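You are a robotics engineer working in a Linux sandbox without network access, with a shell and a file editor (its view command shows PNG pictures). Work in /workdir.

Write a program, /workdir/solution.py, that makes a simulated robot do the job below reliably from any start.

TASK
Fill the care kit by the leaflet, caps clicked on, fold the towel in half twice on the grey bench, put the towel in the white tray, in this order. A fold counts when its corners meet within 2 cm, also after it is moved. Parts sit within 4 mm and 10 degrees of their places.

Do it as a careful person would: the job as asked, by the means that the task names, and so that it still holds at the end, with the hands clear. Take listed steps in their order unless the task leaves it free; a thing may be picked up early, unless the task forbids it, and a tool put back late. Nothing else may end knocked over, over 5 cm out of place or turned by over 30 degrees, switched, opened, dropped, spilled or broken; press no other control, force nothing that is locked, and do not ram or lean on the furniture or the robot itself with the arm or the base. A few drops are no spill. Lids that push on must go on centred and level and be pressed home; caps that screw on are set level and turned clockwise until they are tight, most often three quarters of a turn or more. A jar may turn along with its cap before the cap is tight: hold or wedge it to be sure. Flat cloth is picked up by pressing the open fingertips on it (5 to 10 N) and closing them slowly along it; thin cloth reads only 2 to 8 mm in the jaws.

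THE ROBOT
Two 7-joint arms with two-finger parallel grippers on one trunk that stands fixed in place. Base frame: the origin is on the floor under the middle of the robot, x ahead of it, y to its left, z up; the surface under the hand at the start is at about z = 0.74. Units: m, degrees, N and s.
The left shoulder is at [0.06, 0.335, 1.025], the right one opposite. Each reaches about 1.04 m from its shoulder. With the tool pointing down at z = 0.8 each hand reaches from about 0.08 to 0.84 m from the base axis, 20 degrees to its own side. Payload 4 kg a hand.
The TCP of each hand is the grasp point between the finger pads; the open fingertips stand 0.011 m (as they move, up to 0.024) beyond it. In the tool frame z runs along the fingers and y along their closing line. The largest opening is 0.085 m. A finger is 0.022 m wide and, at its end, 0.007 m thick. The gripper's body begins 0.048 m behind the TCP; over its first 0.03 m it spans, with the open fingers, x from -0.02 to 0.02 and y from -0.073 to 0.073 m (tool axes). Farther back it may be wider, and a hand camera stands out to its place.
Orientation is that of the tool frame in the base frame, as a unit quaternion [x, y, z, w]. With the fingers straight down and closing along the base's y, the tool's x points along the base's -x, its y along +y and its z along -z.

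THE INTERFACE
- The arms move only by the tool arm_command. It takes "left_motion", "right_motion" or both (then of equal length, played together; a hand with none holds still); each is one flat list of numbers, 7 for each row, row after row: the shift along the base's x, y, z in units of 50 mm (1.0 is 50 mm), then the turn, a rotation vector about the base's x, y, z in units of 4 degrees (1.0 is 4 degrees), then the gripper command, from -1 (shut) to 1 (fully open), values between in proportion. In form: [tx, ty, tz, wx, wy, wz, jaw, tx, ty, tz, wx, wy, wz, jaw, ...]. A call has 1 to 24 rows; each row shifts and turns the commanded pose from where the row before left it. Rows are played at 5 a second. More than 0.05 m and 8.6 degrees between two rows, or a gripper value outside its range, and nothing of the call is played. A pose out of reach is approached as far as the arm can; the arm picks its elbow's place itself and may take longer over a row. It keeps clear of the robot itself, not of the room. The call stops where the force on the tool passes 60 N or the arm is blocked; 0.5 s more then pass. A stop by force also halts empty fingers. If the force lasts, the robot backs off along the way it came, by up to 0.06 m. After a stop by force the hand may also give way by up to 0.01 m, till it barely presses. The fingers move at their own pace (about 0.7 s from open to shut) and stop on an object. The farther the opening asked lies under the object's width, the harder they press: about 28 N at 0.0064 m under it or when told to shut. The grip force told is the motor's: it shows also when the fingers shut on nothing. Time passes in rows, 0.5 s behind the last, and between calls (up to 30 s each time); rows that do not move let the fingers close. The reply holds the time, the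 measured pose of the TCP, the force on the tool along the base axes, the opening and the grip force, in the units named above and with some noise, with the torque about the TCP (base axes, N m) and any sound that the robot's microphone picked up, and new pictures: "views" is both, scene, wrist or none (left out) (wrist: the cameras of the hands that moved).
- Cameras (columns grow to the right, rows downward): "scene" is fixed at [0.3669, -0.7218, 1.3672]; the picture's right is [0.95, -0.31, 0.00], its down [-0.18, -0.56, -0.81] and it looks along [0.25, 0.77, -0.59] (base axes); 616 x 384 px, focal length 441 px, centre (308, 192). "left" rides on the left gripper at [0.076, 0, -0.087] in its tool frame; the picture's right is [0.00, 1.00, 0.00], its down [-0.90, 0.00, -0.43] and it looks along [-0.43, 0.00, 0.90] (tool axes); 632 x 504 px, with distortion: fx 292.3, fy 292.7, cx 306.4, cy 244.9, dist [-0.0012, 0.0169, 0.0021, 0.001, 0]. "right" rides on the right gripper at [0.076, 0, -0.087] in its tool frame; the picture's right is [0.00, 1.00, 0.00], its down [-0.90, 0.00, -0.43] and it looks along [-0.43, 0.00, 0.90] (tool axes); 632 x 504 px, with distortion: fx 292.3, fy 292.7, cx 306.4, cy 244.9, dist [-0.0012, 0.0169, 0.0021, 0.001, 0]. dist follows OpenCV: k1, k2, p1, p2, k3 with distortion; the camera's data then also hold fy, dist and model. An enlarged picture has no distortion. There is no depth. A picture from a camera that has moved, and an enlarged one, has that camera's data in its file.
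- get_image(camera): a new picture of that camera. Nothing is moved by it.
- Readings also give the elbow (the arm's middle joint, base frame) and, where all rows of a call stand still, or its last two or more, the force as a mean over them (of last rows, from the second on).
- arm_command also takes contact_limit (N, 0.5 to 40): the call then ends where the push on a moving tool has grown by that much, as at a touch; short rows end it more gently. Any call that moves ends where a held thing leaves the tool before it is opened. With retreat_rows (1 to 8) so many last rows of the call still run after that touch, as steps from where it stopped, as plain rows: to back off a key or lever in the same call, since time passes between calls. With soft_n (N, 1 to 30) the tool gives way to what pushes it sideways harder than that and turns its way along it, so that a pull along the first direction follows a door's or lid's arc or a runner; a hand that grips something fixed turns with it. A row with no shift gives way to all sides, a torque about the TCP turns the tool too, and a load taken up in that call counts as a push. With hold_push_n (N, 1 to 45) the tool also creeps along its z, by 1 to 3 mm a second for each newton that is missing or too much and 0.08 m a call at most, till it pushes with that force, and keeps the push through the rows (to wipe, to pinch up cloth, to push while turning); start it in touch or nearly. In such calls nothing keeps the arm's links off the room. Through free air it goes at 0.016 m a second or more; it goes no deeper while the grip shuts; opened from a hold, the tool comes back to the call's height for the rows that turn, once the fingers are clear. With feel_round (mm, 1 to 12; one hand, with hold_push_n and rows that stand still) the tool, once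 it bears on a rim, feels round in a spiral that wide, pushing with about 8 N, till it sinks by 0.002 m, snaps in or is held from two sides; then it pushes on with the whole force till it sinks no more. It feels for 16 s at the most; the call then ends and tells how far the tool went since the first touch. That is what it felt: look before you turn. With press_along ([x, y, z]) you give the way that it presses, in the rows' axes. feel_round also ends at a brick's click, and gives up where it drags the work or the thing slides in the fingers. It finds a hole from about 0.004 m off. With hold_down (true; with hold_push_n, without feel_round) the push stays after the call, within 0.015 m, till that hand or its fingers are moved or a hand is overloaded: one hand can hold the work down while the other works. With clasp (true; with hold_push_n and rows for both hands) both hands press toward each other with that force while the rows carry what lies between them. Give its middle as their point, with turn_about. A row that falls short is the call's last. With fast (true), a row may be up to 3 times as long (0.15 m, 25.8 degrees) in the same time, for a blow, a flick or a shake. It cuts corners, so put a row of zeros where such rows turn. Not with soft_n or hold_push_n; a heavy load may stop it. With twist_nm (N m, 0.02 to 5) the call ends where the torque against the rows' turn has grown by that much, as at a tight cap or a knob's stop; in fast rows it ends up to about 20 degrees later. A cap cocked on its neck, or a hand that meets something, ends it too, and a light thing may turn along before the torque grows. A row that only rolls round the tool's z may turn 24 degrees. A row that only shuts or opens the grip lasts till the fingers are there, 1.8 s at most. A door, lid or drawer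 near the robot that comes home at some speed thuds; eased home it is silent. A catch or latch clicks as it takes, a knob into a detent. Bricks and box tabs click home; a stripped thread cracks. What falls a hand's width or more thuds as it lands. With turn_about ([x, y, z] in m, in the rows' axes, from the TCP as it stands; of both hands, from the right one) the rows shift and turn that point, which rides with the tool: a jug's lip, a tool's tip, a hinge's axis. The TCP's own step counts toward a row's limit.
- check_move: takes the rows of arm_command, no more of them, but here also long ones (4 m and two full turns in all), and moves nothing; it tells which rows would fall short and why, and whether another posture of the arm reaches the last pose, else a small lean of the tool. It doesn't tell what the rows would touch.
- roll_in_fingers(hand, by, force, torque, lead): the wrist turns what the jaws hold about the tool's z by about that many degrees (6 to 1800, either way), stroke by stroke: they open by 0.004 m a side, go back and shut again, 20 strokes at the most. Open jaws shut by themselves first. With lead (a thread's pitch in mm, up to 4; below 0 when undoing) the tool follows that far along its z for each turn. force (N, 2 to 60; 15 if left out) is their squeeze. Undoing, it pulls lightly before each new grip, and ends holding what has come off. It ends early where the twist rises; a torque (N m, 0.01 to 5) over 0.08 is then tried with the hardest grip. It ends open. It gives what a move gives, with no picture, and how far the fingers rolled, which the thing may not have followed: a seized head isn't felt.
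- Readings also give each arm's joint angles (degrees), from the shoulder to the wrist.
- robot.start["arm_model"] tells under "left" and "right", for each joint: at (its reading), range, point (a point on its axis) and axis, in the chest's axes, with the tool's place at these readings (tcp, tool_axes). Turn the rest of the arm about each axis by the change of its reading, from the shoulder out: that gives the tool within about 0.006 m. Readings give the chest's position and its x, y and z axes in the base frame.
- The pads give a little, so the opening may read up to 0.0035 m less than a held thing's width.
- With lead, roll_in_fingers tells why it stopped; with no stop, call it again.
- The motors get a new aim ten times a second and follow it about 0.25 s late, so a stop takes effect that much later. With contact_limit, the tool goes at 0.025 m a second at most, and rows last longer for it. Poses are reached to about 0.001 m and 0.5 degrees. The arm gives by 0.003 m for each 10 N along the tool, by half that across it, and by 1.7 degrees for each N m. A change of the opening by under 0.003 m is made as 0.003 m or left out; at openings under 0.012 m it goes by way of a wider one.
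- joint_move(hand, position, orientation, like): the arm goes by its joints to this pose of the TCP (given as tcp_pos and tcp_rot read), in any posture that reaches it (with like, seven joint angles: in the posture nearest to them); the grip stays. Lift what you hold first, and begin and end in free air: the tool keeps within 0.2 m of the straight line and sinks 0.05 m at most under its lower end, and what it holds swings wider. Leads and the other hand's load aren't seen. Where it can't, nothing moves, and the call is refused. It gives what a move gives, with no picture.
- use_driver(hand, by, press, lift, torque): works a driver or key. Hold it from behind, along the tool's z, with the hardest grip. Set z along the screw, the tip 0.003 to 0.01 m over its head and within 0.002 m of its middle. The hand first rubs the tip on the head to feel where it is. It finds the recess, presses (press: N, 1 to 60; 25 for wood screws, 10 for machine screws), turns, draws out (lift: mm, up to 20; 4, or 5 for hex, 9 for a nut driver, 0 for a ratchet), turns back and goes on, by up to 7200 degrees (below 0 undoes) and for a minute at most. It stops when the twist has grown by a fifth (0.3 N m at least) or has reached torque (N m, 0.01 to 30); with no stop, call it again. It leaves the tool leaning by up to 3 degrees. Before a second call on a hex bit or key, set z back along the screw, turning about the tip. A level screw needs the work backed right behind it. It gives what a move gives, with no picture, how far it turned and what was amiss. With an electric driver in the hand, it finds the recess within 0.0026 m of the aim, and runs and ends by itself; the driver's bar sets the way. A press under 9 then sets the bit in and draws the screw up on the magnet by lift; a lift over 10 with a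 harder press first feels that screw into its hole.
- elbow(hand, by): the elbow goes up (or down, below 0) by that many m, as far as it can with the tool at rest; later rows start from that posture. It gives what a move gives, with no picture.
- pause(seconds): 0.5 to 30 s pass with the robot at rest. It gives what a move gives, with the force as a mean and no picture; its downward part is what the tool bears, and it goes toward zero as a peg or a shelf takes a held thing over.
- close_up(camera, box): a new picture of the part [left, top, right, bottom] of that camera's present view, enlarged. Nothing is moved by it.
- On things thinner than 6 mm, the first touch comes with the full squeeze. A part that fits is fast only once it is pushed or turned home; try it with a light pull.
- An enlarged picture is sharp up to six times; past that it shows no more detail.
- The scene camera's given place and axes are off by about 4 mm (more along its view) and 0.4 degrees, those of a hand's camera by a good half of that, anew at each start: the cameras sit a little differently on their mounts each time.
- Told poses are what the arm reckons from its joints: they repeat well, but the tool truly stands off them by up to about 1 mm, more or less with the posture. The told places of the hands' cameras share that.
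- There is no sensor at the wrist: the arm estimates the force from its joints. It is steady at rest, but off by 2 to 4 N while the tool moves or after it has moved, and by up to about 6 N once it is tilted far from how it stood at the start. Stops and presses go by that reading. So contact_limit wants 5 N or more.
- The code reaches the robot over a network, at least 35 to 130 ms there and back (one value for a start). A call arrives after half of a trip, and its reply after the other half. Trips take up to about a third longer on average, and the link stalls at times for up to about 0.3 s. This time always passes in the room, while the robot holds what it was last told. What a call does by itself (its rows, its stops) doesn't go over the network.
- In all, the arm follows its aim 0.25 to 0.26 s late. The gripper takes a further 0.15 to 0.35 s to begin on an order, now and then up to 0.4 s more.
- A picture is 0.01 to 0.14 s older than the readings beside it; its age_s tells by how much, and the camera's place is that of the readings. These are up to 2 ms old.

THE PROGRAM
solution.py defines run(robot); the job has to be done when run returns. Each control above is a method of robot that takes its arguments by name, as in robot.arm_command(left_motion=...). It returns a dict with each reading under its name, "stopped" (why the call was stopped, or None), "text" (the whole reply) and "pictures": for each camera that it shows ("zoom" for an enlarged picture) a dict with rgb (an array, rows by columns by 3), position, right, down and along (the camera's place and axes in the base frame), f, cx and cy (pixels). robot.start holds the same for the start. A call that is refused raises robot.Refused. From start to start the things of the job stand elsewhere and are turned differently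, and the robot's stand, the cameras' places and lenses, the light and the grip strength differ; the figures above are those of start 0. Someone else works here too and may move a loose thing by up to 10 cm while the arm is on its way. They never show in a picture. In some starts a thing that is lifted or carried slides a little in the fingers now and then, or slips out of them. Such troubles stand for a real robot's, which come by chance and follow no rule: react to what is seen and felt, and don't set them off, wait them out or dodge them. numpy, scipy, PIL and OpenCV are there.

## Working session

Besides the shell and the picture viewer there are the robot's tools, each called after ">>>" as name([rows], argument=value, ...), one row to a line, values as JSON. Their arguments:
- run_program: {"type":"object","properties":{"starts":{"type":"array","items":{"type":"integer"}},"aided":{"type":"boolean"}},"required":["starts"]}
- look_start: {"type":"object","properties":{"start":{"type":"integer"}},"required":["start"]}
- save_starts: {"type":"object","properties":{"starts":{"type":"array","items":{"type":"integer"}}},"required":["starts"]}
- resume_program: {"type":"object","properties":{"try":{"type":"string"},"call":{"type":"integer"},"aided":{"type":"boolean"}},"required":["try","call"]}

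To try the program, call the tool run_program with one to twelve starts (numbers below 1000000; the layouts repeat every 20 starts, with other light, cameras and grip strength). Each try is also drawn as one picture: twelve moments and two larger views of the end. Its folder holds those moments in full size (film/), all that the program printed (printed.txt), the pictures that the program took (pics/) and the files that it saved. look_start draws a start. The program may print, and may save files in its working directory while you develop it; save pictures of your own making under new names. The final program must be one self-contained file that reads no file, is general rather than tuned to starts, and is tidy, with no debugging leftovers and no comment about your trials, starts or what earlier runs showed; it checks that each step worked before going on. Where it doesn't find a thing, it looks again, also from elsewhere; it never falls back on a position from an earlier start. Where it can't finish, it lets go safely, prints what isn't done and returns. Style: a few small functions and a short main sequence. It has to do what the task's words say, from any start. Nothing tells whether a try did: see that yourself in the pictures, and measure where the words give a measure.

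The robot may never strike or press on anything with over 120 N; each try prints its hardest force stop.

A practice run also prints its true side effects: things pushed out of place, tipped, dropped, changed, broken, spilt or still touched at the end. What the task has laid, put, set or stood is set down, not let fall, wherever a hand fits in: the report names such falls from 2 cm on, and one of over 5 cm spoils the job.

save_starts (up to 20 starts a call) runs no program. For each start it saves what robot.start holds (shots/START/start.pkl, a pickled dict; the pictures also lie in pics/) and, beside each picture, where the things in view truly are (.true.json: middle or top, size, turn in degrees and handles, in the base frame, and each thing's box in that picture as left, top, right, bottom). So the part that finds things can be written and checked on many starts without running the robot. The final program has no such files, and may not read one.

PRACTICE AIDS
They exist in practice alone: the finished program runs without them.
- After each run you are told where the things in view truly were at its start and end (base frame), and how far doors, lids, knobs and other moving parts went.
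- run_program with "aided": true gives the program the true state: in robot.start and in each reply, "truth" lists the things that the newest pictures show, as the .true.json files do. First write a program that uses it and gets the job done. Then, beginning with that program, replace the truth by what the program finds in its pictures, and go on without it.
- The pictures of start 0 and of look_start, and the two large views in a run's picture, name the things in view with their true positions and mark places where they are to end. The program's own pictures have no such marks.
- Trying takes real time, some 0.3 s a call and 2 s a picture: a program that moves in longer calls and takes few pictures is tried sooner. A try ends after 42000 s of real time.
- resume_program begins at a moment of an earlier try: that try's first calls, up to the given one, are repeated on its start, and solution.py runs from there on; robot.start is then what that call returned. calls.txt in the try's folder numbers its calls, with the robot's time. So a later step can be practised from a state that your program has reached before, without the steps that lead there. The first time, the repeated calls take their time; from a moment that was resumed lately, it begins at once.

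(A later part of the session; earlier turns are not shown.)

View /workdir/viz/a.png

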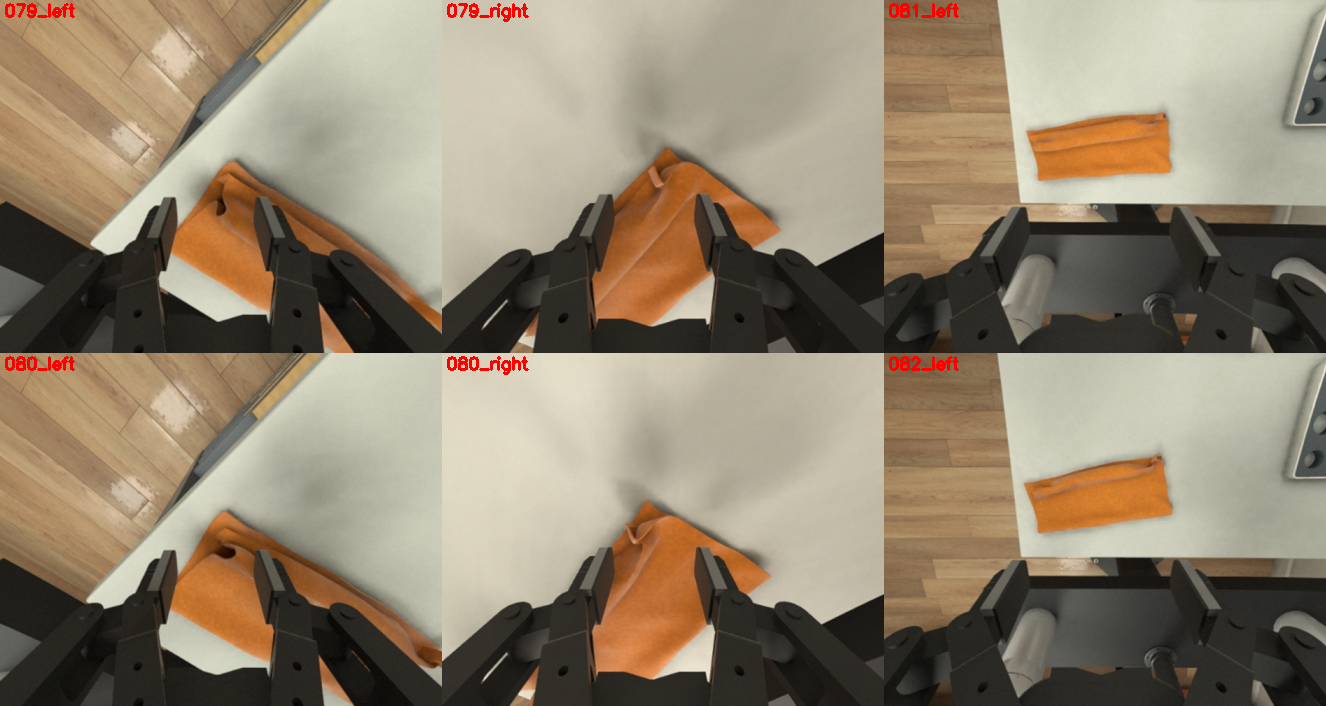

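```bash
cd /workdir; ls; wc -l src/*.py
```

```text
__pycache__
build.sh
cal011.pkl
dev.py
exp_fold.py
exp_fold2.py
exp_grip.py
exp_kit1.py
exp_kit2.py
exp_lay.py
exp_pat.py
exp_towel1.py
exp_towel2.py
fake.py
jl.py
kd.py
kin.py
lib0.py
m1.py
m2.py
m3.py
m4.py
mont.py
old_c_towel1.py
pics
queue.txt
runs
shots
sol.py
solution.py
src
start0
t1.py
t2.py
t3.py
t4.py
t5.py
t6.py
tl.py
truth.py
v1.py
v2.py
viz
vz.py
  242 src/a_base.py
  543 src/b_kit.py
  272 src/c_towel.py
 1057 total
```

```bash
cd /workdir; cat src/a_base.py src/c_towel.py
```

```text
"""Fill the care kit, fold the towel twice and lay it in the tray."""
import cv2
import numpy as np
from scipy import ndimage
from scipy.optimize import least_squares
from scipy.spatial.transform import Rotation

HANDS = ("left", "right")
SIDE = {"left": 1.0, "right": -1.0}
SHOULDER = {"left": np.array([0.06, 0.335, 1.025]), "right": np.array([0.06, -0.335, 1.025])}
WRIST_TO_TCP = 0.31
ARM_FOLDED, ARM_REACH = 0.262, 0.715
OPEN = 0.085
CAMERA_IN_TOOL = np.array([0.076, 0.0, -0.087])
CAMERA_PITCH = 25.5
UP = np.array([0.0, 0.0, 1.0])
FINGERS_DOWN = Rotation.from_quat([0.0, 1.0, 0.0, 0.0])


class Failed(Exception):
    """A step of the job cannot be finished."""


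# ---------------------------------------------------------------- geometry

def unit(v):
    return np.asarray(v, float) / max(np.linalg.norm(v), 1e-9)


def heading(degrees):
    return np.array([np.cos(np.radians(degrees)), np.sin(np.radians(degrees))])


def bearing(v):
    return float(np.degrees(np.arctan2(v[1], v[0])))


def wrap(degrees):
    return (degrees + 180.0) % 360.0 - 180.0


def across(v):
    return np.array([-v[1], v[0]])


def at_height(xy, z):
    xy = np.asarray(xy, float)[..., :2]
    return np.concatenate([xy, np.broadcast_to(z, xy.shape[:-1])[..., None]], axis=-1)


# ---------------------------------------------------------------- motion
# A pose is [x, y, z, yaw, lean x, lean y, opening]. The yaw is not wrapped, so that it also
# says which way round the wrist turns; at 180 the camera is on the far side of the hand.
# The lean is the horizontal direction, in degrees, that the fingers point to.

def pose(position, yaw, lean=(0.0, 0.0), opening=OPEN):
    return np.array([*position, yaw, *lean, opening], float)


def changed(p, shift=(0.0, 0.0, 0.0), z=None, opening=None):
    p = p.copy()
    p[:3] += shift
    p[2] = p[2] if z is None else z
    p[6] = p[6] if opening is None else opening
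    return p


def rotation(p):
    lean = Rotation.from_rotvec([p[5], -p[4], 0.0], degrees=True)
    return lean * Rotation.from_euler("z", p[3], degrees=True) * FINGERS_DOWN


def finger_length(opening):
    """How far the fingertips stand beyond the TCP; the linkage pushes them out as it shuts."""
    return np.sqrt(0.0575 ** 2 - (opening / 2 - 0.0055) ** 2) - 0.033


def easy_yaw(hand, xy):
    """The yaw at which the last joint is in the middle of its range."""
    return 180.0 + bearing(np.asarray(xy)[:2] - SHOULDER[hand][:2])


def stretch(hand, p, shifts=0.0):
    """Distance from the shoulder to the wrist, also with the pose shifted."""
    return np.linalg.norm(p[:3] + shifts - WRIST_TO_TCP * rotation(p).apply(UP) - SHOULDER[hand], axis=-1)


def within_reach(hand, p, outward=None):
    """The pose, with the fingers leant away from the shoulder or toward it as far as the arm needs."""
    p = p.copy()
    outward = unit(p[:2] - SHOULDER[hand][:2]) if outward is None else outward
    for _ in range(45):
        p[4:6] += outward * (int(stretch(hand, p) > ARM_REACH) - int(stretch(hand, p) < ARM_FOLDED))
    return p


class Arms:
    """Keeps the commanded pose of both hands and turns poses into rows."""

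    def __init__(self, robot):
        self.robot = robot
        self.reply = robot.start
        self.pose = {}
        for hand in HANDS:
            yaw = easy_yaw(hand, self.position(hand)) - SIDE[hand] * self.reply[hand + "_joint angles"][6]
            self.pose[hand] = pose(self.position(hand), yaw, opening=min(self.width(hand), OPEN))
            self.sync(hand)

    def position(self, hand):
        return np.array(self.reply[hand + "_tcp_pos"])

    def force(self, hand):
        return np.array(self.reply[hand + "_force"])

    def width(self, hand):
        return self.reply[hand + "_gripper_width"]

    def sync(self, hand):
        """Take the measured pose as the commanded one."""
        old = self.pose[hand]
        turn = Rotation.from_quat(self.reply[hand + "_tcp_rot"])
        along = turn.apply(UP)
        lean = unit(along[:2]) * np.degrees(np.arccos(min(-along[2], 1.0)))
        rest = rotation(pose(UP, 0.0, lean)).inv() * turn
        yaw = -bearing(rest.apply([1.0, 0.0, 0.0]))
        self.pose[hand] = pose(self.position(hand), old[3] + wrap(yaw - old[3]), lean, old[6])

    def play(self, paths, **options):
        """Play one pose a row for each hand in paths. Returns why it stopped early, if it did."""
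        count = len(next(iter(paths.values())))
        for first in range(0, count, 24):
            motions = {}
            for hand, path in paths.items():
                rows, last = [], self.pose[hand]
                for p in path[first:first + 24]:
                    turn = (rotation(p) * rotation(last).inv()).as_rotvec(degrees=True)
                    rows += [*(p[:3] - last[:3]) / 0.05, *turn / 4, np.clip(2 * p[6] / OPEN - 1, -1, 1)]
                    last = p
                motions[hand + "_motion"] = [float(v) for v in rows]
            self.reply = self.robot.arm_command(**motions, **options)
            for hand, path in paths.items():
                self.pose[hand] = path[min(first + 24, count) - 1].copy()
            why = self.reply["stopped"] or ("fell short" if any(self.astray(hand) for hand in paths) else None)
            if why:
                for hand in paths:
                    self.sync(hand)
                return why
        return None

    def astray(self, hand):
        """Whether the hand is off its commanded pose without pressing on something."""
        turn = Rotation.from_quat(self.reply[hand + "_tcp_rot"]) * rotation(self.pose[hand]).inv()
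        off = np.linalg.norm(self.position(hand) - self.pose[hand][:3]) > 0.008 or turn.magnitude() > np.radians(6)
        return off and np.linalg.norm(self.force(hand)) < 9

    def move(self, *goals, step=0.04, rest=0, **options):
        """Go straight through the goals, each a dict of poses by hand, then stand for rest rows."""
        paths = {hand: [self.pose[hand]] for hand in goals[0]}
        for goal in goals:
            spans = [np.abs(goal[hand] - path[-1]) for hand, path in paths.items()]
            count = max(max(np.linalg.norm(s[:3]) / step, (s[3] + np.linalg.norm(s[4:6])) / 8.4) for s in spans)
            for hand, path in paths.items():
                path += list(np.linspace(path[-1], goal[hand], max(int(np.ceil(count - 1e-6)), 1) + 1)[1:])
        return self.play({hand: path[1:] + path[-1:] * rest for hand, path in paths.items()}, **options)

    def go(self, hand, *poses, **options):
        return self.move(*[{hand: p} for p in poses], **options)

    def picture(self, hand, box=None):
        if box is None:
            return self.robot.get_image(camera=hand)["pictures"][hand]
        return self.robot.close_up(camera=hand, box=[int(v) for v in box])["pictures"]["zoom"]


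# ---------------------------------------------------------------- pictures

def project(picture, points):
    """Pixels of points in the base frame."""
    d = np.asarray(points, float) - picture["position"]
    depth = np.maximum(d @ picture["along"], 1e-3)
    x, y = d @ picture["right"] / depth, d @ picture["down"] / depth
    if "dist" in picture:
        k1, k2, p1, p2, k3 = picture["dist"]
        r2 = np.minimum(x * x + y * y, 4.0)
        gain = 1 + r2 * (k1 + r2 * (k2 + r2 * k3))
        x, y = (x * gain + 2 * p1 * x * y + p2 * (r2 + 2 * x * x),
                y * gain + p1 * (r2 + 2 * y * y) + 2 * p2 * x * y)
    return np.stack([picture["cx"] + picture["f"] * x, picture["cy"] + picture.get("fy", picture["f"]) * y], axis=-1)


def sample(image, pixels, outside=0.0):
    """Values of an image at pixels (rows by columns by 2) that count from the picture's corner."""
    pixels = (pixels - 0.5).astype(np.float32)
    return cv2.remap(image, pixels[..., 0], pixels[..., 1], cv2.INTER_LINEAR,
                     borderMode=cv2.BORDER_CONSTANT, borderValue=[outside] * 4)


class Plan:
    """A square grid on a level plane; the first index runs along x, the second along y."""

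    def __init__(self, centre, half, cell, z):
        self.cell, self.z = cell, z
        self.size = 2 * int(round(half / cell)) + 1
        self.origin = np.asarray(centre, float)[:2] - cell * (self.size // 2)
        self.points = at_height(self.place(np.moveaxis(np.indices((self.size, self.size)), 0, -1)), z)

    def place(self, index):
        return self.origin + self.cell * np.asarray(index)

    def index(self, xy):
        return (np.asarray(xy)[..., :2] - self.origin) / self.cell

    def draw(self, picture, image, outside=0.0):
        return sample(image, project(picture, self.points), outside)


def bench_colour(picture):
    """The colour of the commonest plain, nearly grey surface in a picture."""
    rgb = cv2.GaussianBlur(picture["rgb"].astype(np.float32), (0, 0), 2)[::4, ::4].reshape(-1, 3) + 4
    tint = np.log(rgb[:, [0, 2]] / rgb[:, [1]])
    grey = (np.abs(tint).max(axis=1) < 0.28) & (rgb[:, 1] > 0.5 * np.percentile(rgb[:, 1], 90))
    if grey.sum() < 50:
        return np.full(3, 160.0)
    votes, *edges = np.histogram2d(*tint[grey].T, bins=56, range=[[-0.28, 0.28]] * 2)
    peak = np.unravel_index(ndimage.gaussian_filter(votes, 1.0).argmax(), votes.shape)
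    mode = np.array([edge[k] + 0.005 for edge, k in zip(edges, peak)])
    return np.median(rgb[grey & (np.abs(tint - mode).max(axis=1) < 0.04)], axis=0)


def balanced(picture, white=None, blur=0.8):
    """The picture's colours relative to the bench's."""
    rgb = cv2.GaussianBlur(picture["rgb"].astype(np.float32), (0, 0), blur) + 4
    return (rgb / (bench_colour(picture) if white is None else white)).astype(np.float32)


def view_pose(hand, target, distance, yaw, lean=0.0, off_axis=0.0, opening=OPEN):
    """A pose whose camera has the target off_axis degrees above the middle of its picture.
    The fingers lean toward the camera's side by lean degrees."""
    p = pose(UP, yaw, -lean * heading(yaw), opening)
    angle = np.radians(CAMERA_PITCH - off_axis)
    p[:3] = target - rotation(p).apply(CAMERA_IN_TOOL + distance * np.array([-np.sin(angle), 0.0, np.cos(angle)]))
    return p


# ---------------------------------------------------------------- the towel

TOWEL_SIDE = 0.30
BITE = 0.036
INSET = 0.017
PLY = 0.0012


def towel_mask(picture):
    """The orange patches of a picture with their paler sheen, but without the wooden floor."""
    rgb = balanced(picture)
    warm = np.log(rgb[..., 0] / rgb[..., 2])
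    core = cv2.erode((warm > 0.85).astype(np.uint8), np.ones((3, 3))) > 0
    mask = core.copy()
    for level in (0.7, 0.55, 0.42, 0.3):
        labels, count = ndimage.label(warm > level)
        sizes = np.bincount(labels.ravel())
        share = np.bincount(labels[mask], minlength=count + 1) / np.maximum(sizes, 1)
        share[0] = 0.0
        mask |= share[labels] > (0.2 if level > 0.6 else 0.65)
    return mask.astype(np.float32)


def outline(plan, mask):
    """The outline of the largest patch, counter-clockwise, one point a millimetre, and its area."""
    contours, _ = cv2.findContours((mask > 0.5).astype(np.uint8), cv2.RETR_EXTERNAL, cv2.CHAIN_APPROX_NONE)
    if not contours:
        return None, 0.0
    points = plan.place(max(contours, key=cv2.contourArea)[:, 0, ::-1])
    area = 0.5 * np.sum(points[:, 0] * np.roll(points[:, 1], -1) - points[:, 1] * np.roll(points[:, 0], -1))
    points = ndimage.gaussian_filter1d(points[::1 if area > 0 else -1], 1.5, axis=0, mode="wrap")
    points = np.vstack([points, points[:1]])
    run = np.r_[0, np.cumsum(np.linalg.norm(np.diff(points, axis=0), axis=1))]
    even = np.arange(0, max(run[-1], 0.002), 0.001)
    return np.stack([np.interp(even, run, points[:, k]) for k in (0, 1)], axis=1), abs(area)


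def line_through(points):
    """A point and the direction of the best line, and the points' scatter about it."""
    middle = points.mean(axis=0)
    direction = np.linalg.svd(points - middle, full_matrices=False)[2][0]
    direction *= np.sign(direction @ (points[-1] - points[0])) or 1.0
    return middle, direction, np.std((points - middle) @ across(direction))


def crossing(p, u, q, v):
    return p + u * ((q - p) @ across(v)) / (u @ across(v))


class Tip:
    """A convex bend of the outline, with how much it looks like a corner of the towel."""

    def __init__(self, points, index):
        self.index = index
        before = line_through(points.take(range(index - 45, index - 5), axis=0, mode="wrap"))
        after = line_through(points.take(range(index + 6, index + 46), axis=0, mode="wrap"))
        self.angle = 180.0 - wrap(bearing(after[1]) - bearing(before[1]))
        self.inward = unit(across(before[1]) + across(after[1]))
        self.place = points[index]
        self.quality = 0.0
        if 50 < self.angle < 135:
            apex = crossing(*before[:2], *after[:2])
            gap = np.linalg.norm(apex - points[index])
            self.quality = np.exp(-0.5 * (((self.angle - 90) / 14) ** 2 + (max(gap - 0.003, 0) / 0.004) ** 2
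                                          + (max(before[2], after[2]) / 0.0015) ** 2))
            if gap < 0.006:
                self.place = apex


def tips(points):
    if points is None or len(points) < 100:
        return []
    ahead, behind = np.roll(points, -16, axis=0) - points, points - np.roll(points, 16, axis=0)
    turn = np.degrees(np.arctan2(behind[:, 0] * ahead[:, 1] - behind[:, 1] * ahead[:, 0], (ahead * behind).sum(axis=1)))
    peaks = (turn == ndimage.maximum_filter1d(turn, 31, mode="wrap")) & (turn > 28)
    return [Tip(points, int(i)) for i in np.flatnonzero(peaks)]


def pair_worth(points, a, b):
    """How likely it is that the outline from tip a on to tip b is one whole edge of the towel."""
    run = (b.index - a.index) % len(points) / 1000
    span = np.linalg.norm(b.place - a.place)
    if not 0.10 < span < TOWEL_SIDE + 0.025:
        return 0.0
    straight = np.exp(-max(run / span - 1.04, 0) * 3) * np.exp(-max(run - TOWEL_SIDE - 0.03, 0) / 0.05)
    return (0.3 + a.quality + b.quality + a.quality * b.quality) * (0.1 + straight) * span / TOWEL_SIDE


def flat_corners(points, area):
    """The four corners if the outline is that of the open towel, else None."""
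    best = sorted(sorted(tips(points), key=lambda t: -t.quality)[:4], key=lambda t: t.index)
    if len(best) < 4 or min(t.quality for t in best) < 0.15 or area < 0.93 * TOWEL_SIDE ** 2:
        return None
    corners = np.array([t.place for t in best])
    sides = np.linalg.norm(corners - np.roll(corners, 1, axis=0), axis=1)
    diagonals = np.linalg.norm(corners[:2] - corners[2:], axis=1) / np.sqrt(2)
    return corners if np.abs(np.r_[sides, diagonals] - TOWEL_SIDE).max() < 0.014 else None


def touch_pose(xy, up, yaw, lean, opening):
    """The pose with the lowest edge of the fingertips up above the bench at xy."""
    p = pose(at_height(xy, BENCH_Z + up), yaw, lean, opening)
    return changed(p, 0.008 * np.sin(np.radians(np.linalg.norm(lean))) * UP - finger_length(opening) * rotation(p).apply(UP))


class Hold:
    """One or both hands on a line of the towel. The line's angle is the bearing from the right hand to the left."""

    def __init__(self, hands, centre, angle, span, end_centre, end_angle):
        self.hands, self.span = hands, span
        self.turn, self.room = {}, 0.155
        for hand in hands:
            ends = [(a, easy_yaw(hand, self.point(hand, c, a))) for c, a in ((centre, angle), (end_centre, end_angle))]
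            twist = {turn: max(abs(a + turn - easy) for a, easy in ends) for turn in range(-360, 541, 180)}
            outward = [turn for turn in twist if (turn % 360 == 180) == (hand == "left") and twist[turn] < 140]
            self.turn[hand] = min(outward or twist, key=twist.get)
            self.room = self.room if outward else 0.22

    def point(self, hand, centre, angle):
        return centre + SIDE[hand] * self.span / 2 * heading(angle)

    def poses(self, centre, angle, up, opening=0.0, tilt=(0.0, 0.0)):
        """The hands lean apart as they need room, and as the arms' reach needs; open fingertips stay level."""
        apart = np.clip((self.room - self.span) * 160, 0, 18) * (len(self.hands) - 1)
        poses = {}
        for hand in self.hands:
            xy, yaw, axis = self.point(hand, centre, angle), angle + self.turn[hand], heading(angle)
            away = unit(xy - SHOULDER[hand][:2])
            p = touch_pose(xy, up, yaw, tilt - SIDE[hand] * apart * axis, opening)
            p = within_reach(hand, p, axis * np.sign(axis @ away) if opening else away)
            poses[hand] = touch_pose(xy, up, yaw, p[4:6], opening)
        return poses


class Towel:
    def __init__(self, arms, spot):
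        self.arms, self.spot = arms, np.asarray(spot, float)

    def note(self, tag):
        pass

    def look(self, centre):
        """Outline and area of the towel, seen from above with the left hand's camera."""
        arms = self.arms
        yaw = min((180, 270), key=lambda y: abs(y - arms.pose["left"][3]))
        goal = within_reach("left", view_pose("left", at_height(centre, BENCH_Z), 0.45, yaw, 9, 16.5))
        aside = pose([min(max(centre[0], 0.4), 0.5), min(centre[1] - 0.38, -0.25), BENCH_Z + 0.28], 225)
        arms.move({"left": goal, "right": aside}, step=0.05, rest=1, views="wrist")
        picture = arms.reply["pictures"]["left"]
        plan = Plan(centre, 0.35, 0.001, BENCH_Z + 0.002)
        return outline(plan, plan.draw(picture, towel_mask(picture)))

    def pinch(self, hold, edge, angle, inward, layers):
        """Press one finger on the cloth and the other on the bench beyond its edge, and close toward the first."""
        arms, bite = self.arms, self.bite
        tilt = inward * np.degrees(layers * PLY * self.tilt / (bite + 0.007))
        centre = edge + inward * (bite / 2 - self.gap)
        poses = hold.poses(centre, angle, layers * PLY / 2 - 0.001 - 0.0003 * self.press, bite, tilt)
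        spread = {h: 0.03 * SIDE[h] * at_height(heading(angle), 0.0) * (len(poses) - 1) for h in poses}
        arms.move({h: within_reach(h, changed(p, 0.18 * UP + spread[h])) for h, p in poses.items()},
                  {h: changed(p, 0.07 * UP) for h, p in poses.items()}, step=0.05, rest=2)
        free = {h: arms.force(h)[2] for h in poses}
        arms.move({h: changed(p, 0.012 * UP) for h, p in poses.items()}, poses, step=0.02, rest=2)
        self.note("down")
        paths = {}
        for h, p in poses.items():
            p[2] += np.clip((arms.force(h)[2] - free[h] - self.press) * 0.0003, -0.003, 0.006)
            openings = bite * np.clip(1 - np.arange(-1, 9) / 7, 0, 1)
            paths[h] = [changed(p, at_height(inward * self.shift * (bite - last) / 2 + 0.0002 * (k % 2), finger_length(last) - finger_length(bite)), opening=now)
                        for k, (last, now) in enumerate(zip(openings, openings[1:]))]
        arms.play(paths)
        self.note("shut")

    def glide(self, *goals, speed=0.025):
        """Move through the goals with a gentle start and stop, so that the towel does not swing."""
        hands = list(goals[0])
        nodes = np.array([[self.arms.pose[h] for h in hands]] + [[goal[h] for h in hands] for goal in goals])
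        spans = np.abs(np.diff(nodes, axis=0))
        cost = np.maximum(np.linalg.norm(spans[..., :3], axis=-1) / speed,
                          (spans[..., 3] + np.linalg.norm(spans[..., 4:6], axis=-1)) / 8).max(axis=1)
        run = np.r_[0, np.cumsum(cost + 1e-6)]
        pace = np.convolve(np.ones(int(np.ceil(run[-1]))), np.ones(4) / 4)
        reached = np.cumsum(pace) / pace.sum() * run[-1]
        return self.arms.play({h: [np.array([np.interp(r, run, column) for column in nodes[:, k].T]) for r in reached]
                               for k, h in enumerate(hands)})

    def let_go(self, hands):
        arms = self.arms
        self.note("laid")
        arms.move({h: changed(arms.pose[h], opening=self.bite + 0.006) for h in hands}, rest=1)
        self.note("open")
        arms.move({h: changed(arms.pose[h], 0.03 * UP) for h in hands},
                  {h: within_reach(h, changed(arms.pose[h], 0.1 * UP)) for h in hands}, step=0.025)

    def lay(self, hold, end, angle, onward, length, layers, drag=0.04):
        """Lay the hanging towel out behind the hands while they go onward and down to end, then let go."""
        low = 2 * layers * PLY + 0.003
        self.glide(hold.poses(end - onward * (length + drag), angle, length + 0.03),
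                   hold.poses(end - onward * 0.03, angle, 0.03 + low), hold.poses(end, angle, low), speed=0.02)
        self.let_go(hold.hands)

    def lift(self, a, b, centre, angle, layers):
        """Pinch an edge at both ends, with the towel on the left of the way from a to b, hang it up over
        centre and pull it taut. Returns the hold and the side that the pinched edge faces."""
        arms = self.arms
        start = angle + (bearing(b - a) - angle + 110) % 180 - 110
        hold = Hold(HANDS, (a + b) / 2, start, np.linalg.norm(b - a), centre, angle)
        self.pinch(hold, (a + b) / 2, start, across(unit(b - a)), layers)
        onward = -across(heading(angle)) * np.sign(heading(start) @ (b - a))
        hold.span -= 0.006
        return hold, onward

    def hang(self, hold, centre, angle):
        arms = self.arms
        self.glide({h: changed(p, 0.05 * UP) for h, p in arms.pose.items()}, hold.poses(centre, angle, 0.31), speed=0.04)
        self.note("lifted")
        if min(arms.width(h) for h in HANDS) > 0.001:
            hold.span += 0.1
            arms.move(hold.poses(centre, angle, 0.31), step=0.005, contact_limit=5)
            ends = [p[:3] + finger_length(0.0) * rotation(p).apply(UP) for p in arms.pose.values()]
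            hold.span = np.linalg.norm(ends[0] - ends[1]) - 0.005
            print("span", round(hold.span, 3))

    def lay_out(self, a, b):
        """Lift the towel by two points of its outline, pull it taut between them and lay it out."""
        hold, onward = self.lift(a, b, self.spot, 90, 1)
        end = self.spot + onward * 0.133
        self.hang(hold, end - onward * 0.305, 90)
        self.lay(hold, end, 90, onward, 0.265, 1)

    def spread(self, centre):
        for count in range(4):
            points, area = self.look(centre)
            self.note(f"look area {area:.4f}")
            found = tips(points)
            print([(t.place.round(3).tolist(), round(t.angle), round(float(t.quality), 2)) for t in found if t.quality > 0.01])
            a, b = max(((a, b) for a in found for b in found if a is not b),
                       key=lambda ab: pair_worth(points, *ab) * (0.6 + 0.4 * abs(unit(ab[0].place - ab[1].place)[1])))
            if count == 3 or (area > 0.078 and min(a.quality, b.quality) > 0.3):
                return a.place, b.place
            along = unit(b.place - a.place)
            self.lay_out(*[t.place + 1.414 * INSET * t.inward - INSET * across(along) for t in (a, b)])
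            centre = self.spot

    def seen_corner(self, hand, near, inward):
        """The corner of the towel on the bench near a point, as that hand's camera sees it."""
        picture = self.arms.picture(hand)
        plan = Plan(near, 0.16, 0.001, BENCH_Z + 0.004)
        points, _ = outline(plan, plan.draw(picture, towel_mask(picture)))
        found = [t for t in tips(points) if t.inward @ inward > 0.7 and np.linalg.norm(t.place - near) < 0.06]
        print("   corner", hand, [(t.place.round(3).tolist(), round(t.angle), round(float(t.quality), 2)) for t in found])
        return min((t.place for t in found), key=lambda place: place @ inward, default=near)

    def fold(self, a, b, centre, angle, layers):
        """Lift the towel by the corners a and b, lay its lower half round centre and fold the upper half onto it."""
        along = unit(b - a)
        width = np.linalg.norm(b - a)
        hold, onward = self.lift(a + INSET * along, b - INSET * along, centre, angle, layers)
        edge = centre + onward * 0.072
        length = TOWEL_SIDE - self.bite + self.gap
        self.hang(hold, edge + onward * 0.03, angle)
        self.glide(hold.poses(edge + onward * 0.03, angle, length + 0.02), hold.poses(edge - onward * 0.15, angle, length - 0.13), speed=0.02)
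        self.note("half")
        ends = {h: edge + SIDE[h] * width / 2 * heading(angle) for h in HANDS}
        for back, up in ((0.06, 0.06), (0.02, 4 * layers * PLY + 0.004)):
            ends = {h: self.seen_corner(h, ends[h], unit(-onward - SIDE[h] * heading(angle))) for h in HANDS}
            turn = wrap(bearing(ends["left"] - ends["right"]) - angle)
            self.glide(hold.poses((ends["left"] + ends["right"]) / 2 - onward * back, angle + turn, up), speed=0.02)
            self.note("back")
        self.let_go(HANDS)
```

```bash
cd /workdir; cat dev.py exp_towel2.py tl.py; cat build.sh
```

```text
import time, json, glob, os, sys, numpy as np, cv2
T0=time.time()
LOG=open('log.txt','a') if 'runs/' in os.getcwd() else sys.stdout
def log(*a):
    print(*a,file=LOG,flush=True)
def truth(r,name,key='centre'):
    for x in r.get('truth') or []:
        if x['name']==name and key in x: return x
def note(self,tag):
    r=self.arms.reply; t=truth(r,'towel')
    log(f"{tag:10s} t{r['t']:.1f} real{time.time()-T0:.0f} stop={str(r['stopped'])[:40]}",*[f"|{h[0]} {np.round(r[h+'_tcp_pos'],3).tolist()} F{r[h+'_force']} w{r[h+'_gripper_width']*1000:.1f}" for h in('left','right')])
    if t: log('     ',(np.array(t['own_corners'])*1000-[0,0,740]).round().astype(int).tolist(),t['lies_open'],t['top_z'])
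def loadpic(f):
    d=json.load(open(f[:-4]+'.json')); d={k:(np.array(v) if isinstance(v,list) else v) for k,v in d.items()}
    d['rgb']=cv2.imread(f)[:,:,::-1].copy(); return d
def start_no():
    return int(os.getcwd().split('start')[-1])
BENCH={0:(.748,-.236),1:(.648,-.286),2:(.698,-.336),3:(.748,-.386),4:(.698,-.286),5:(.598,-.336),6:(.748,-.186),7:(.798,-.386),8:(.598,-.336),9:(.748,-.236),10:(.598,-.386),11:(.598,-.386),12:(.598,-.336),13:(.698,-.336),14:(.698,-.286),15:(.648,-.336),16:(.748,-.336),17:(.748,-.236),18:(.648,-.186),19:(.648,-.286)}
def install(sol):
    sol.print=log
    if hasattr(sol,'Towel'): sol.Towel.note=note
    if hasattr(sol,'Kit'): sol.Kit.note=kitnote
    play=sol.Arms.play
    def p(self,paths,**o):
        why=play(self,paths,**o)
        if why and 'as was asked' not in why:
            log('!!',why,{h:np.round(v[-1],3).tolist() for h,v in paths.items()}); (lambda *a: None)('!!',[l for l in self.reply['text'].split('\n') if not any(k in l for k in('chest','torque','elbow:','grip','tcp_rot'))])
        return why
    sol.Arms.play=p
def watch(robot,arms):
    """log every call with a sound, and things that moved while not held (aided only)"""
    TR={t['name']:t for t in robot.start.get('truth') or [] if 'centre' in t}; HELD={}
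    cmd=robot.arm_command; JL=open('joints.jsonl','a')
    def arm_command(**k):
        r=cmd(**k)
        JL.write(json.dumps({'t':r['t'],'stop':r['stopped'],'opt':{a:b for a,b in k.items() if 'motion' not in a},'rows':max(len(v) for a,v in k.items() if 'motion' in a)//7,**{h:{'p':r[h+'_tcp_pos'],'q':r[h+'_tcp_rot'],'j':r[h+'_joint angles'],'e':r[h+'_elbow'],'f':r[h+'_force'],'w':r[h+'_gripper_width']} for h in('left','right') if h+'_motion' in k},'text':r['text'].split('\n')[:2]})+'\n'); JL.flush()
        snd=[l for l in r['text'].split('\n') if 'heard' in l]
        if snd: log('   ',snd,r['t'])
        for t in r.get('truth') or []:
            if 'centre' not in t or t['name']=='towel': continue
            old=TR.get(t['name']); TR[t['name']]=t; n=t['name']
            rel=np.subtract(t['centre'],r['right_tcp_pos'])
            if np.linalg.norm(rel[:2])<0.012 and r['right_grip_force']>8: TR[n]=None
            elif old and np.linalg.norm(np.subtract(old['centre'],t['centre']))>0.003: log('  MOVED',n,old['centre'],t['centre'],old['yaw'],t['yaw'],t['tilt'],'t',r['t'],'tcp',r['right_tcp_pos'])
        return r
    robot.arm_command=arm_command

def kitnote(self,part,shift):
    import kd,sol
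    r=self.arms.reply; a=truth(r,kd.NAMES[part.name])
    if not a: return
    if part.onto: b=np.array(truth(r,kd.NAMES[part.onto])['centre'][:2])
    else: return log('  true tilt',a['tilt'])
    R=sol.rotation(self.arms.pose['right']).inv()
    log('  aimerr',(R.apply(sol.at_height(shift[:2]-(b-a['centre'][:2]),0.))*1000).round(1)[:2].tolist(),a['tilt'])
import sys; sys.path.insert(0,'/workdir')
import sol, dev
from sol import *
dev.install(sol)
def quad(tw,centre,tag):
    pts,area=tw.look(centre); tw.note(tag+f' area {area:.4f}')
    best=sorted(sorted(tips(pts),key=lambda t:-t.quality)[:4],key=lambda t:t.index)
    dev.log([(t.place.round(3).tolist(), round(t.angle), round(float(t.quality), 2)) for t in best])
    box=cv2.boxPoints(cv2.minAreaRect((pts*1000).astype(np.float32))).astype(float)/1000
    c=np.array([pts[np.argmax(pts@unit(b-box.mean(axis=0))+pts@np.sign(b-box.mean(axis=0))*2)] for b in box])
    return c[np.argsort([(bearing(p-c.mean(axis=0))+180)%360 for p in c])]   # near-right, far-right, far-left, near-left
def run(robot):
  try:
    arms=Arms(robot); s=dev.start_no(); dev.watch(robot,arms)
    bx,by=dev.BENCH[s%20]
    tw=Towel(arms,[bx-0.396+0.19,by+0.6425-0.19])
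    tw.bite,tw.gap,tw.press,tw.tilt,tw.shift={1:(.044,.003,10,1,1),4:(.044,.003,10,1,0),8:(.036,.002,10,1,1),15:(.052,.004,10,1,1),18:(.044,.003,16,1.5,1),2:(.036,.002,8,0,0)}[s%20]
    a,b=tw.spread(dev.truth(robot.start,'towel')['centre'][:2])
    mid=np.array([np.clip(0.48,tw.spot[0]-0.03,tw.spot[0]+0.06),tw.spot[1]])
    tw.fold(a,b,mid,90,1)
    c=quad(tw,mid,'fold1')
    mid2=mid-[0,0.06]
    tw.fold(c[0],c[1],mid2,0,2)
    c=quad(tw,mid2,'fold2')
    e=(c[2]+c[3])/2; inward=across(unit(c[3]-c[2])); ang=wrap(bearing(c[2]-c[3]))
    arms.go('left',pose([0.42,0.45,1.05],180),step=0.05)
    hold=Hold(['right'],e,ang,0.,e,ang)
    tw.pinch(hold,e,ang,inward,4)
    tw.glide(hold.poses(e+inward*0.1,ang,0.16),speed=0.02); tw.note('carried')
    robot.get_image(camera='right'); robot.get_image(camera='scene')
    tw.lay(hold,e,0,np.array([0,1.]),0.115,4,0.02)
    quad(tw,mid2,'end')
  except robot.Refused as e: dev.log('REFUSED',e)
import sys,re
# compact towel log: python3 tl.py RUN [regex of tags]
run=sys.argv[1]; pat=re.compile(sys.argv[2] if len(sys.argv)>2 else '.')
L=open(f'runs/{run}/log.txt').read().split('\n')
for i,l in enumerate(L):
    if l.startswith('      [[') or l.startswith("!! ['t"): continue
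    if not pat.search(l.split(' t')[0] if ' real' in l else l): continue
    if ' real' in l:
        tag=l.split(' t')[0].strip(); t=re.search(r' t([\d.]+) ',l).group(1)
        hs=re.findall(r'\|(\w) (\[[^]]*\]) F\[[^,]*,[^,]*, ([^]]*)\] w([\d.]+)',l)
        o=' '.join(f"{h}({','.join(str(round(float(v)*1000-(740 if k==2 else 0))) for k,v in enumerate(p[1:-1].split(',')))}) F{float(f):.0f} w{w}" for h,p,f,w in hs) if not re.search('look|area|iron|open',tag) else ''
        c=L[i+1].strip().replace(', ',',') if L[i+1].startswith('      [[') else ''
        print(tag,t,o,c)
    else: print(l[:170].replace(', ',','))
#!/bin/sh
cd /workdir; cat src/[a-z]_*.py > sol.py
```

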